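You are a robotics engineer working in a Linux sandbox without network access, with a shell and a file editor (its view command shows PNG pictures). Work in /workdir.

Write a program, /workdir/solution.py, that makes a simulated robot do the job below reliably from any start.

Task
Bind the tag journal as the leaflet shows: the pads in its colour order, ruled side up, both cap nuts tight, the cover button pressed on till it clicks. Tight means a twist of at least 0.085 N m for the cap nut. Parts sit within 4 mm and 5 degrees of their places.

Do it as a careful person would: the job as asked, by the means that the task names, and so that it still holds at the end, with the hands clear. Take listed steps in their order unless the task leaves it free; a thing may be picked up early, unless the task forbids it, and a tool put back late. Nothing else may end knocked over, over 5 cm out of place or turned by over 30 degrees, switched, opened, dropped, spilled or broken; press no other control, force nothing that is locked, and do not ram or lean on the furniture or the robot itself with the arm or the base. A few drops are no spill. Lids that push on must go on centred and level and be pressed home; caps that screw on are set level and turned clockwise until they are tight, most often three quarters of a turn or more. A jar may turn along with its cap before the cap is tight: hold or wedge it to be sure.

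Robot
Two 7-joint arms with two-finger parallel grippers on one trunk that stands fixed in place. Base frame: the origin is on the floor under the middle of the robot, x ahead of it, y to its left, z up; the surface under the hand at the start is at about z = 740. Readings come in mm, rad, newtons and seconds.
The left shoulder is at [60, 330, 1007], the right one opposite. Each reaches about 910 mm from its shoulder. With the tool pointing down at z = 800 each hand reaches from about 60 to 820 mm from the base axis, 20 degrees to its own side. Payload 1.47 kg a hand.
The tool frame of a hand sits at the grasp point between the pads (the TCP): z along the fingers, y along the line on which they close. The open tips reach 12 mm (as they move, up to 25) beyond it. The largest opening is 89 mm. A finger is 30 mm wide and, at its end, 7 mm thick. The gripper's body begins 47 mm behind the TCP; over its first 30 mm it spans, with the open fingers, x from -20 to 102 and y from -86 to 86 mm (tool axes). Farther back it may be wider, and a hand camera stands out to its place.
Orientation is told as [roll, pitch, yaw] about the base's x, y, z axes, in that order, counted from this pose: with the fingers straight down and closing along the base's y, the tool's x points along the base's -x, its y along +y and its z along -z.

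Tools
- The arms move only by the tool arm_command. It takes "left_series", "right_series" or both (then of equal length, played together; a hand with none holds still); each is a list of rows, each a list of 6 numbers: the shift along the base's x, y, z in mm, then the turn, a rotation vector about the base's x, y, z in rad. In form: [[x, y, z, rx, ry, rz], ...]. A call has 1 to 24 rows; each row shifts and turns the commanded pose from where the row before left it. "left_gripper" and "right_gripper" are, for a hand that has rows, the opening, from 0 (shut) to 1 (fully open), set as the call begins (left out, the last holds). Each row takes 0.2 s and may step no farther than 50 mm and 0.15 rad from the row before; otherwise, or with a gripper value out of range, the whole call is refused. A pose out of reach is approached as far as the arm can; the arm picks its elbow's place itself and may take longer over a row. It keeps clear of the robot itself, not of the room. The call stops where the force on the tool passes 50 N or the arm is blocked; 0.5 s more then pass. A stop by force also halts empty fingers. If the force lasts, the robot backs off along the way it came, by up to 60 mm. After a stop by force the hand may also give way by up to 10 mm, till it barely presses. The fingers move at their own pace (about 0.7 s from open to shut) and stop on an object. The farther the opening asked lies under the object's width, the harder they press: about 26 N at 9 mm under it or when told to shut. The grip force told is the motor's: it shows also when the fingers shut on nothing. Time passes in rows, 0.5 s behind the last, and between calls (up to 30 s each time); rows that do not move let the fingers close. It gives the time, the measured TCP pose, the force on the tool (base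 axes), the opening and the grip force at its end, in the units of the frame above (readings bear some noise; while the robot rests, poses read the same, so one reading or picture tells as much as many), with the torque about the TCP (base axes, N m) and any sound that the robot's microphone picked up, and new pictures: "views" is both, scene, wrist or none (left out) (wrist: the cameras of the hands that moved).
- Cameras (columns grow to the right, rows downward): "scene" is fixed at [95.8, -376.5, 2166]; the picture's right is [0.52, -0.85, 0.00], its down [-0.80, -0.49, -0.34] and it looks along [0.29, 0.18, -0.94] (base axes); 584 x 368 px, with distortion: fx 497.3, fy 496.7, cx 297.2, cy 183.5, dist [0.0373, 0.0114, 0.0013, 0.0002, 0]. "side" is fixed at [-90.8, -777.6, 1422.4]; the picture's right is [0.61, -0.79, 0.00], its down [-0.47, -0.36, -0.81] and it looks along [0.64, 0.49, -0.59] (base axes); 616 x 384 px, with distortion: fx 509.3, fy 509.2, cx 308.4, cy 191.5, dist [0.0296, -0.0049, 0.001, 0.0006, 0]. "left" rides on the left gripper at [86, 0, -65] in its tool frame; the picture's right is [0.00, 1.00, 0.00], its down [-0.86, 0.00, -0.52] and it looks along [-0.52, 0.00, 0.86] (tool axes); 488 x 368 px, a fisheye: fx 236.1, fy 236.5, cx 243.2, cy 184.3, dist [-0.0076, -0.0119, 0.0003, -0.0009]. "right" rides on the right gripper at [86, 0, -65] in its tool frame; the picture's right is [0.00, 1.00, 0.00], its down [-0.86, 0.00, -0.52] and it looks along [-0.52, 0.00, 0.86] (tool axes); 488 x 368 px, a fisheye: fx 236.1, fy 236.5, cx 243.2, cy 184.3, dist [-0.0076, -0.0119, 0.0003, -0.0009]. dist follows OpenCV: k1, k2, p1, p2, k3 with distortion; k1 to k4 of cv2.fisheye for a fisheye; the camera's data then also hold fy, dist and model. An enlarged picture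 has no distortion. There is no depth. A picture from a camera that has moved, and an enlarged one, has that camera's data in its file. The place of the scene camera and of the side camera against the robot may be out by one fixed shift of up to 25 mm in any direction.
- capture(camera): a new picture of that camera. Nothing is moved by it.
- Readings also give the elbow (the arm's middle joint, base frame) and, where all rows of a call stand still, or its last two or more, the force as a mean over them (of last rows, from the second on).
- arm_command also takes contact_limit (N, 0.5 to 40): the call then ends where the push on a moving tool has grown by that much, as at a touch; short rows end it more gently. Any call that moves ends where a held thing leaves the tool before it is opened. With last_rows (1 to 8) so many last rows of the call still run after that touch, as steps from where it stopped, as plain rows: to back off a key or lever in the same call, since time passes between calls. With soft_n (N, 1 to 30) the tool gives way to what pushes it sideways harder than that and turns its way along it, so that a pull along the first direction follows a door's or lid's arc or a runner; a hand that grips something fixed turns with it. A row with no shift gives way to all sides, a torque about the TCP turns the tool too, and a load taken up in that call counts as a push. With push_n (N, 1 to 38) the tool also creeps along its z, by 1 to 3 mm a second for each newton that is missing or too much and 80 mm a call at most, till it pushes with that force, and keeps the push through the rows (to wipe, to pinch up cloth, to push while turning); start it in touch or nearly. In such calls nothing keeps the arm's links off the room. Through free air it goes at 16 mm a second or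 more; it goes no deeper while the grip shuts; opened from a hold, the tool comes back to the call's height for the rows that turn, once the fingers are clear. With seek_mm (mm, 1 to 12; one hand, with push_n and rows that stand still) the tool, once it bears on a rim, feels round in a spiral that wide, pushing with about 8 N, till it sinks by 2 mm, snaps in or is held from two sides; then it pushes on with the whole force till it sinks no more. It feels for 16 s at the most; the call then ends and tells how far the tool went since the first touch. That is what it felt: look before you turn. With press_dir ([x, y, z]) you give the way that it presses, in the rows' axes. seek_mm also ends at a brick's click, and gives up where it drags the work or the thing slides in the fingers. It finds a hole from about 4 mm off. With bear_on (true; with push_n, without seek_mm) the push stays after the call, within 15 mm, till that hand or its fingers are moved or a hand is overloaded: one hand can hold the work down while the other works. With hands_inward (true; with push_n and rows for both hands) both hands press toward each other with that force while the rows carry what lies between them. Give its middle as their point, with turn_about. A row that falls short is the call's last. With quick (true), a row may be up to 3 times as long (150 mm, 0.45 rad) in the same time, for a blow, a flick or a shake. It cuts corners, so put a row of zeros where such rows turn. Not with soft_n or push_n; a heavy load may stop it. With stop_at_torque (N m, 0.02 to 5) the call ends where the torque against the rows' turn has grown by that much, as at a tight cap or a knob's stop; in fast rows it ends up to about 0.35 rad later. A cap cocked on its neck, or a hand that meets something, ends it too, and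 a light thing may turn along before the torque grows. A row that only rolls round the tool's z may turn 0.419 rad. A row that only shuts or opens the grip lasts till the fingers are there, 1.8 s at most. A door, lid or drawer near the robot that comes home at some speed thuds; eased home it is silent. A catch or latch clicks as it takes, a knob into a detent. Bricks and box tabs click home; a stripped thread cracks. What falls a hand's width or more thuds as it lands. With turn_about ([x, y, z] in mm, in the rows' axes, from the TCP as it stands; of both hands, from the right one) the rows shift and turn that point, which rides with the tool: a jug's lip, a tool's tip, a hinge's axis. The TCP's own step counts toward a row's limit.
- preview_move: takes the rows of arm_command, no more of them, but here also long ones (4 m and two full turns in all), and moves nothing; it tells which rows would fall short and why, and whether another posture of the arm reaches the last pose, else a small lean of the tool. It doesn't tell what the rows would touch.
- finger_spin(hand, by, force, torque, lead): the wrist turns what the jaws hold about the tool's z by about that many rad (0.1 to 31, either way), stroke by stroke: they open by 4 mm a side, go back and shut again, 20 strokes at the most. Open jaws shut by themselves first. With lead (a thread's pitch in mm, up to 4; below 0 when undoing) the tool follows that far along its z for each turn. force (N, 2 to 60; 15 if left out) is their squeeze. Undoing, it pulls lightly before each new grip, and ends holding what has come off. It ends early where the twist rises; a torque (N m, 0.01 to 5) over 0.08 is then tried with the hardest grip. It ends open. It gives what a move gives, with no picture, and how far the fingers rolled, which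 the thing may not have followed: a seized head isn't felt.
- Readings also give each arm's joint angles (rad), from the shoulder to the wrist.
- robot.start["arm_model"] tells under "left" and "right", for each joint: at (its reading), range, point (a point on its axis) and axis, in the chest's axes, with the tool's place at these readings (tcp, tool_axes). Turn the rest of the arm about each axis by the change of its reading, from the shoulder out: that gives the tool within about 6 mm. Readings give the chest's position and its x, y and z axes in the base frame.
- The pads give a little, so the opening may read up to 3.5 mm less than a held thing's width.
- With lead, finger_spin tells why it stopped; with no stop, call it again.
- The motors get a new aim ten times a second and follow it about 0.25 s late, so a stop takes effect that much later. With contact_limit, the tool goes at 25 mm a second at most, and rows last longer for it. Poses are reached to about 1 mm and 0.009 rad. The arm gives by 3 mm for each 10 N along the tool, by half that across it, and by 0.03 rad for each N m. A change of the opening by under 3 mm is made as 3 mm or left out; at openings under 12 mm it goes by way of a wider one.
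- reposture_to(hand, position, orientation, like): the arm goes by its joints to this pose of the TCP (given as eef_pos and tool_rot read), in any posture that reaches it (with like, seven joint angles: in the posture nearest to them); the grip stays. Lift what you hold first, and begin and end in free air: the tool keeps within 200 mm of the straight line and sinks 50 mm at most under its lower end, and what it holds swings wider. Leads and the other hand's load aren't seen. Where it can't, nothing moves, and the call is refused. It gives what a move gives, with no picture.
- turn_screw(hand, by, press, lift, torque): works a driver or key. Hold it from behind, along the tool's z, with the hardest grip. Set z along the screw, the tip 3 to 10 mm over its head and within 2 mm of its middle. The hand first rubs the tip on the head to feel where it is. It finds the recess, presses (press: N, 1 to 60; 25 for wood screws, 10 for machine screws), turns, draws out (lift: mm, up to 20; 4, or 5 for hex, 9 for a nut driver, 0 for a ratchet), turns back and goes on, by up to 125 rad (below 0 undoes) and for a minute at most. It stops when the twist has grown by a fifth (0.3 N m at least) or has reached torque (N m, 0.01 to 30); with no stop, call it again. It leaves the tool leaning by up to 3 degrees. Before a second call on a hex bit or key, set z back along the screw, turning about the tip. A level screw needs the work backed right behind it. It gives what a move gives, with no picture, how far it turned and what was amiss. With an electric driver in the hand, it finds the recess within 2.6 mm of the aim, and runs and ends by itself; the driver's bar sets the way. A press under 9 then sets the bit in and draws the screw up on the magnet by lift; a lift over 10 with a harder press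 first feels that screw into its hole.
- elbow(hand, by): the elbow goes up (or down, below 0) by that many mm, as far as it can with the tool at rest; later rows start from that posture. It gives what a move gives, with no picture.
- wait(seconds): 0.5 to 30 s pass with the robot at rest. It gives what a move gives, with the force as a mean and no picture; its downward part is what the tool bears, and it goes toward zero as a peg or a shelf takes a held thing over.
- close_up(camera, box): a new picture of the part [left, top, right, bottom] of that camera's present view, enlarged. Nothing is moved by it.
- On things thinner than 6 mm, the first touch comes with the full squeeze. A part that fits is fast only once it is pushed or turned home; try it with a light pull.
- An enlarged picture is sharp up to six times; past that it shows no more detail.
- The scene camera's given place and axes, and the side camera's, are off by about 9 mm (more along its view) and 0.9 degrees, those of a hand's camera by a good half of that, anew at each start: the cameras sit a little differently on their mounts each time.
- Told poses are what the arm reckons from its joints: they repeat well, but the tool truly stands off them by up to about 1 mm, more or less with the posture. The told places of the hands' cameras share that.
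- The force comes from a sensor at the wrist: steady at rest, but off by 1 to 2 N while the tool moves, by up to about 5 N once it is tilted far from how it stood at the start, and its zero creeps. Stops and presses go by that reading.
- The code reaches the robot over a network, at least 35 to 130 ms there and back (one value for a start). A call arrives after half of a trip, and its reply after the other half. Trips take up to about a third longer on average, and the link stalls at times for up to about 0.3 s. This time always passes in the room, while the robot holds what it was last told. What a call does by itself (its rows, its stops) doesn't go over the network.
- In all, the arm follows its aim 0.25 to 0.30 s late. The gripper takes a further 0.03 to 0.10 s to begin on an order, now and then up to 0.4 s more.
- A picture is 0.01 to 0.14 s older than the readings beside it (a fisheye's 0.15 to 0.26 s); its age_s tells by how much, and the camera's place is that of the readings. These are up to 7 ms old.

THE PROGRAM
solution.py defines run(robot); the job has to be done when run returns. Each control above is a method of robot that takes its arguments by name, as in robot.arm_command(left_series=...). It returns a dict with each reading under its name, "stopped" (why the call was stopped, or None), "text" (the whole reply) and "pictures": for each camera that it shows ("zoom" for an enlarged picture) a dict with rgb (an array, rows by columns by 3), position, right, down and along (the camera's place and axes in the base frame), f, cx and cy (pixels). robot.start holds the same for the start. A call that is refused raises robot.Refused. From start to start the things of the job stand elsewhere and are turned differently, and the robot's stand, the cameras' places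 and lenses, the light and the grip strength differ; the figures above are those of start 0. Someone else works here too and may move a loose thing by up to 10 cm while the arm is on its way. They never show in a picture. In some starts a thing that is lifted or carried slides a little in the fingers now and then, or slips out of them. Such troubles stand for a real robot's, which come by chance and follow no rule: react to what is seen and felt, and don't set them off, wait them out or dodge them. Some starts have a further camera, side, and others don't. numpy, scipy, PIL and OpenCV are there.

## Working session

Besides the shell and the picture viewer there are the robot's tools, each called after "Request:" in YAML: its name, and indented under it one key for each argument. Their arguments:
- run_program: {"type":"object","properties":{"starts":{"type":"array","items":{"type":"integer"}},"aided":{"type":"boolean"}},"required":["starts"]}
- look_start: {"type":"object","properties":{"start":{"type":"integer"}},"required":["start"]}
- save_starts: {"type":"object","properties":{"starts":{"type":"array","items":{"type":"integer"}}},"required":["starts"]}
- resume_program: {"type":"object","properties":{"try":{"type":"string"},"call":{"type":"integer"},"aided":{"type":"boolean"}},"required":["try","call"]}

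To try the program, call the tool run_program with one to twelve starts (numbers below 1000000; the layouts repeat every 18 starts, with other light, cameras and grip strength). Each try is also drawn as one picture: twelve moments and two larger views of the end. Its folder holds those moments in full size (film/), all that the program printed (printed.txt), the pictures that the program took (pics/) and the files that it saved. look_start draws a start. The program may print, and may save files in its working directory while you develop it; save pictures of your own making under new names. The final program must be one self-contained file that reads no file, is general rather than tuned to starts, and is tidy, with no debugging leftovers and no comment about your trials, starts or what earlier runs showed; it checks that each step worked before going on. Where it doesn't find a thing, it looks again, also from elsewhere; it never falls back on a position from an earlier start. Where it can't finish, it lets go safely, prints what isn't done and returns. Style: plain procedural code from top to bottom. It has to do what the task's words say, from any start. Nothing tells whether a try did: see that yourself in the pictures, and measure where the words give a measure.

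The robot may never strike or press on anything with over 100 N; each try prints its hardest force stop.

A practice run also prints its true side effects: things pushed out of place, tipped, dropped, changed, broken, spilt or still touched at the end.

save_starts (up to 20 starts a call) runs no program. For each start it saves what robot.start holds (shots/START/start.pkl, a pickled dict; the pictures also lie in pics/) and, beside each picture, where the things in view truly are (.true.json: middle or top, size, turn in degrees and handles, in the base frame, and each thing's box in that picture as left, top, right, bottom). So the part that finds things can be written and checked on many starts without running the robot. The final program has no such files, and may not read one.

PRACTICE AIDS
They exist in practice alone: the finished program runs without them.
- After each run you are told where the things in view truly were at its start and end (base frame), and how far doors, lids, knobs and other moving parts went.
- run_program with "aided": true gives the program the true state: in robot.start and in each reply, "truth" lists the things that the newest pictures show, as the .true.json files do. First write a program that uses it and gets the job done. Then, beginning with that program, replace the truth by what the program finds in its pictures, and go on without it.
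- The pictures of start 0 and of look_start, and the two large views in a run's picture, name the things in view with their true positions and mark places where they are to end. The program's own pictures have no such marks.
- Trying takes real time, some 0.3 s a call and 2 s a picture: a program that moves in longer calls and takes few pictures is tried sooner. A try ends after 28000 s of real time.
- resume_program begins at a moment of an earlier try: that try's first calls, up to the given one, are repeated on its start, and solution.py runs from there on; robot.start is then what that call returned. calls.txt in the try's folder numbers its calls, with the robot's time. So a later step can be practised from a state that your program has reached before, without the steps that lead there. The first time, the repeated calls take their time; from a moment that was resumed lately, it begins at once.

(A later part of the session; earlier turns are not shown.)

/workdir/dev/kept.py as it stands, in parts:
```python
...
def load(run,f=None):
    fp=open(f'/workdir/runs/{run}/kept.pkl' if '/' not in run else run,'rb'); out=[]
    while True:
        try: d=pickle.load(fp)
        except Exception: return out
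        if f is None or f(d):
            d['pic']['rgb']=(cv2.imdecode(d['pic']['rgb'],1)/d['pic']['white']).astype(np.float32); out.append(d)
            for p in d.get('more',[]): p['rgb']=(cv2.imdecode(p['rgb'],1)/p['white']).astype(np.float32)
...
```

```bash
cd /workdir && cat > tmp/order_check.py <<'EOF'
import json,glob,cv2,numpy as np
P={4048:[(427,165),(515,-373),(486,-1),(400,249),(485,-547),(532,-287),(455,81)],
4049:[(487,139),(417,-401),(506,-36),(480,226),(467,-570),(394,-316),(495,51)],
4050:[(437,167),(467,-391),(449,-9),(433,255),(460,-567),(472,-304),(441,79)],
4051:[(486,195),(577,-328),(543,29),(460,279),(585,-503),(575,-240),(513,111)],
4052:[(521,2),(516,-517),(551,-172),(508,89),(563,-687),(495,-432),(534,-85)],
4053:[(457,99),(504,-418),(516,-67),(430,182),(524,-593),(496,-330),(485,15)],
4054:[(434,86),(531,-419),(438,-90),(434,174),(533,-595),(532,-331),(434,-2)],
4055:[(470,62),(612,-496),(525,-106),(445,146),(574,-668),(633,-411),(496,-23)],
4056:[(518,132),(510,-423),(596,-26),(480,212),(534,-597),(500,-335),(555,53)],
4057:[(493,117),(492,-409),(467,-58),(507,203),(425,-572),(528,-329),(478,30)],
4058:[(539,222),(427,-313),(559,47),(531,310),(446,-488),(419,-226),(547,134)],
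4059:[(491,92),(573,-402),(540,-77),(469,177),(539,-575),(592,-316),(514,7)]}
tiles=[]
for s,pts in P.items():
    d=f'runs/081_start{s}/pics/'
    files=sorted(glob.glob(d+'*.png'))
    first=min(i for i,f in enumerate(files) if 'zoom' in f)
    early=[f for f in files[:first] if '000_' not in f]
    leaf=cv2.imread(early[-1])[20:230,94:394]
    bar=np.zeros((40,300,3),np.uint8)
    for k,(x,y) in enumerate(pts):
        best=None
        for f in early[:-1]:
            c=json.load(open(f[:-3]+'json'))
            v=np.array([x,y,760.])-c['position']
            X,Y,Z=v@c['right'],v@c['down'],v@c['along']
            a=np.arctan2(np.hypot(X,Y),Z); r=np.hypot(X,Y)
            u,w=c['cx']+c['f']*a*X/r,c['cy']+c['f']*a*Y/r
            if w<c['cy']+30 and (best is None or a<best[0]): best=(a,f,int(u),int(w))
        im=cv2.imread(best[1]); col=np.median(im[best[3]-2:best[3]+3,best[2]-2:best[2]+3].reshape(-1,3),0)
        bar[4:36,60+34*k:90+34*k]=col
    cv2.putText(bar,str(s),(4,26),0,0.55,(255,255,255),1)
    tiles.append(np.vstack([leaf,bar]))
cv2.imwrite('tmp/order_081.png',np.vstack([np.hstack(tiles[i:i+4]) for i in (0,4,8)]))
EOF
python tmp/order_check.py; for d in runs/081_start*; do echo $(basename $d) spins $(grep -c finger_spin $d/calls.txt) slips $(grep -c "left the tool" $d/printed.txt); done; cat runs/081_start*/printed.txt | grep -c "left the tool"; cat runs/081_start*/printed.txt | grep -cE "did not close|fingers' way"
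```

```text
081_start4048 spins 10 slips 1
081_start4049 spins 10 slips 2
081_start4050 spins 10 slips 0
081_start4051 spins 10 slips 3
081_start4052 spins 10 slips 1
081_start4053 spins 10 slips 0
081_start4054 spins 10 slips 2
081_start4055 spins 10 slips 0
081_start4056 spins 10 slips 0
081_start4057 spins 10 slips 4
081_start4058 spins 10 slips 1
081_start4059 spins 10 slips 0
14
8
```

View /workdir/tmp/order_081.png

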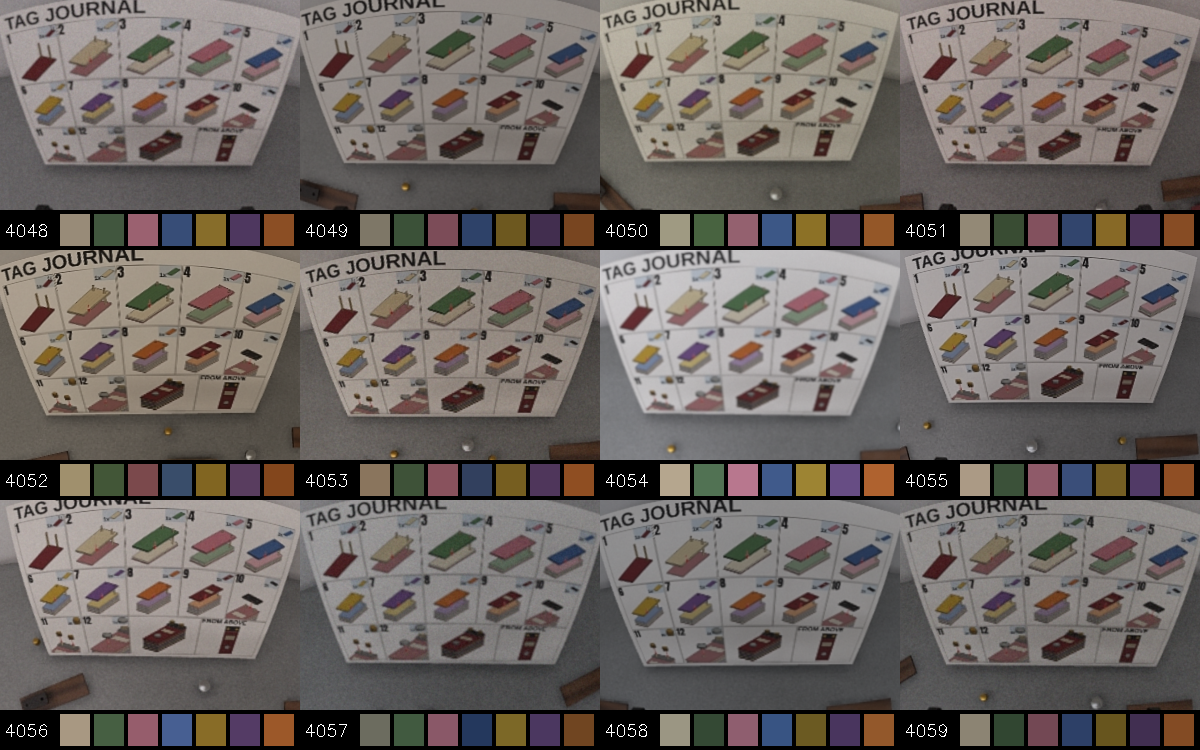

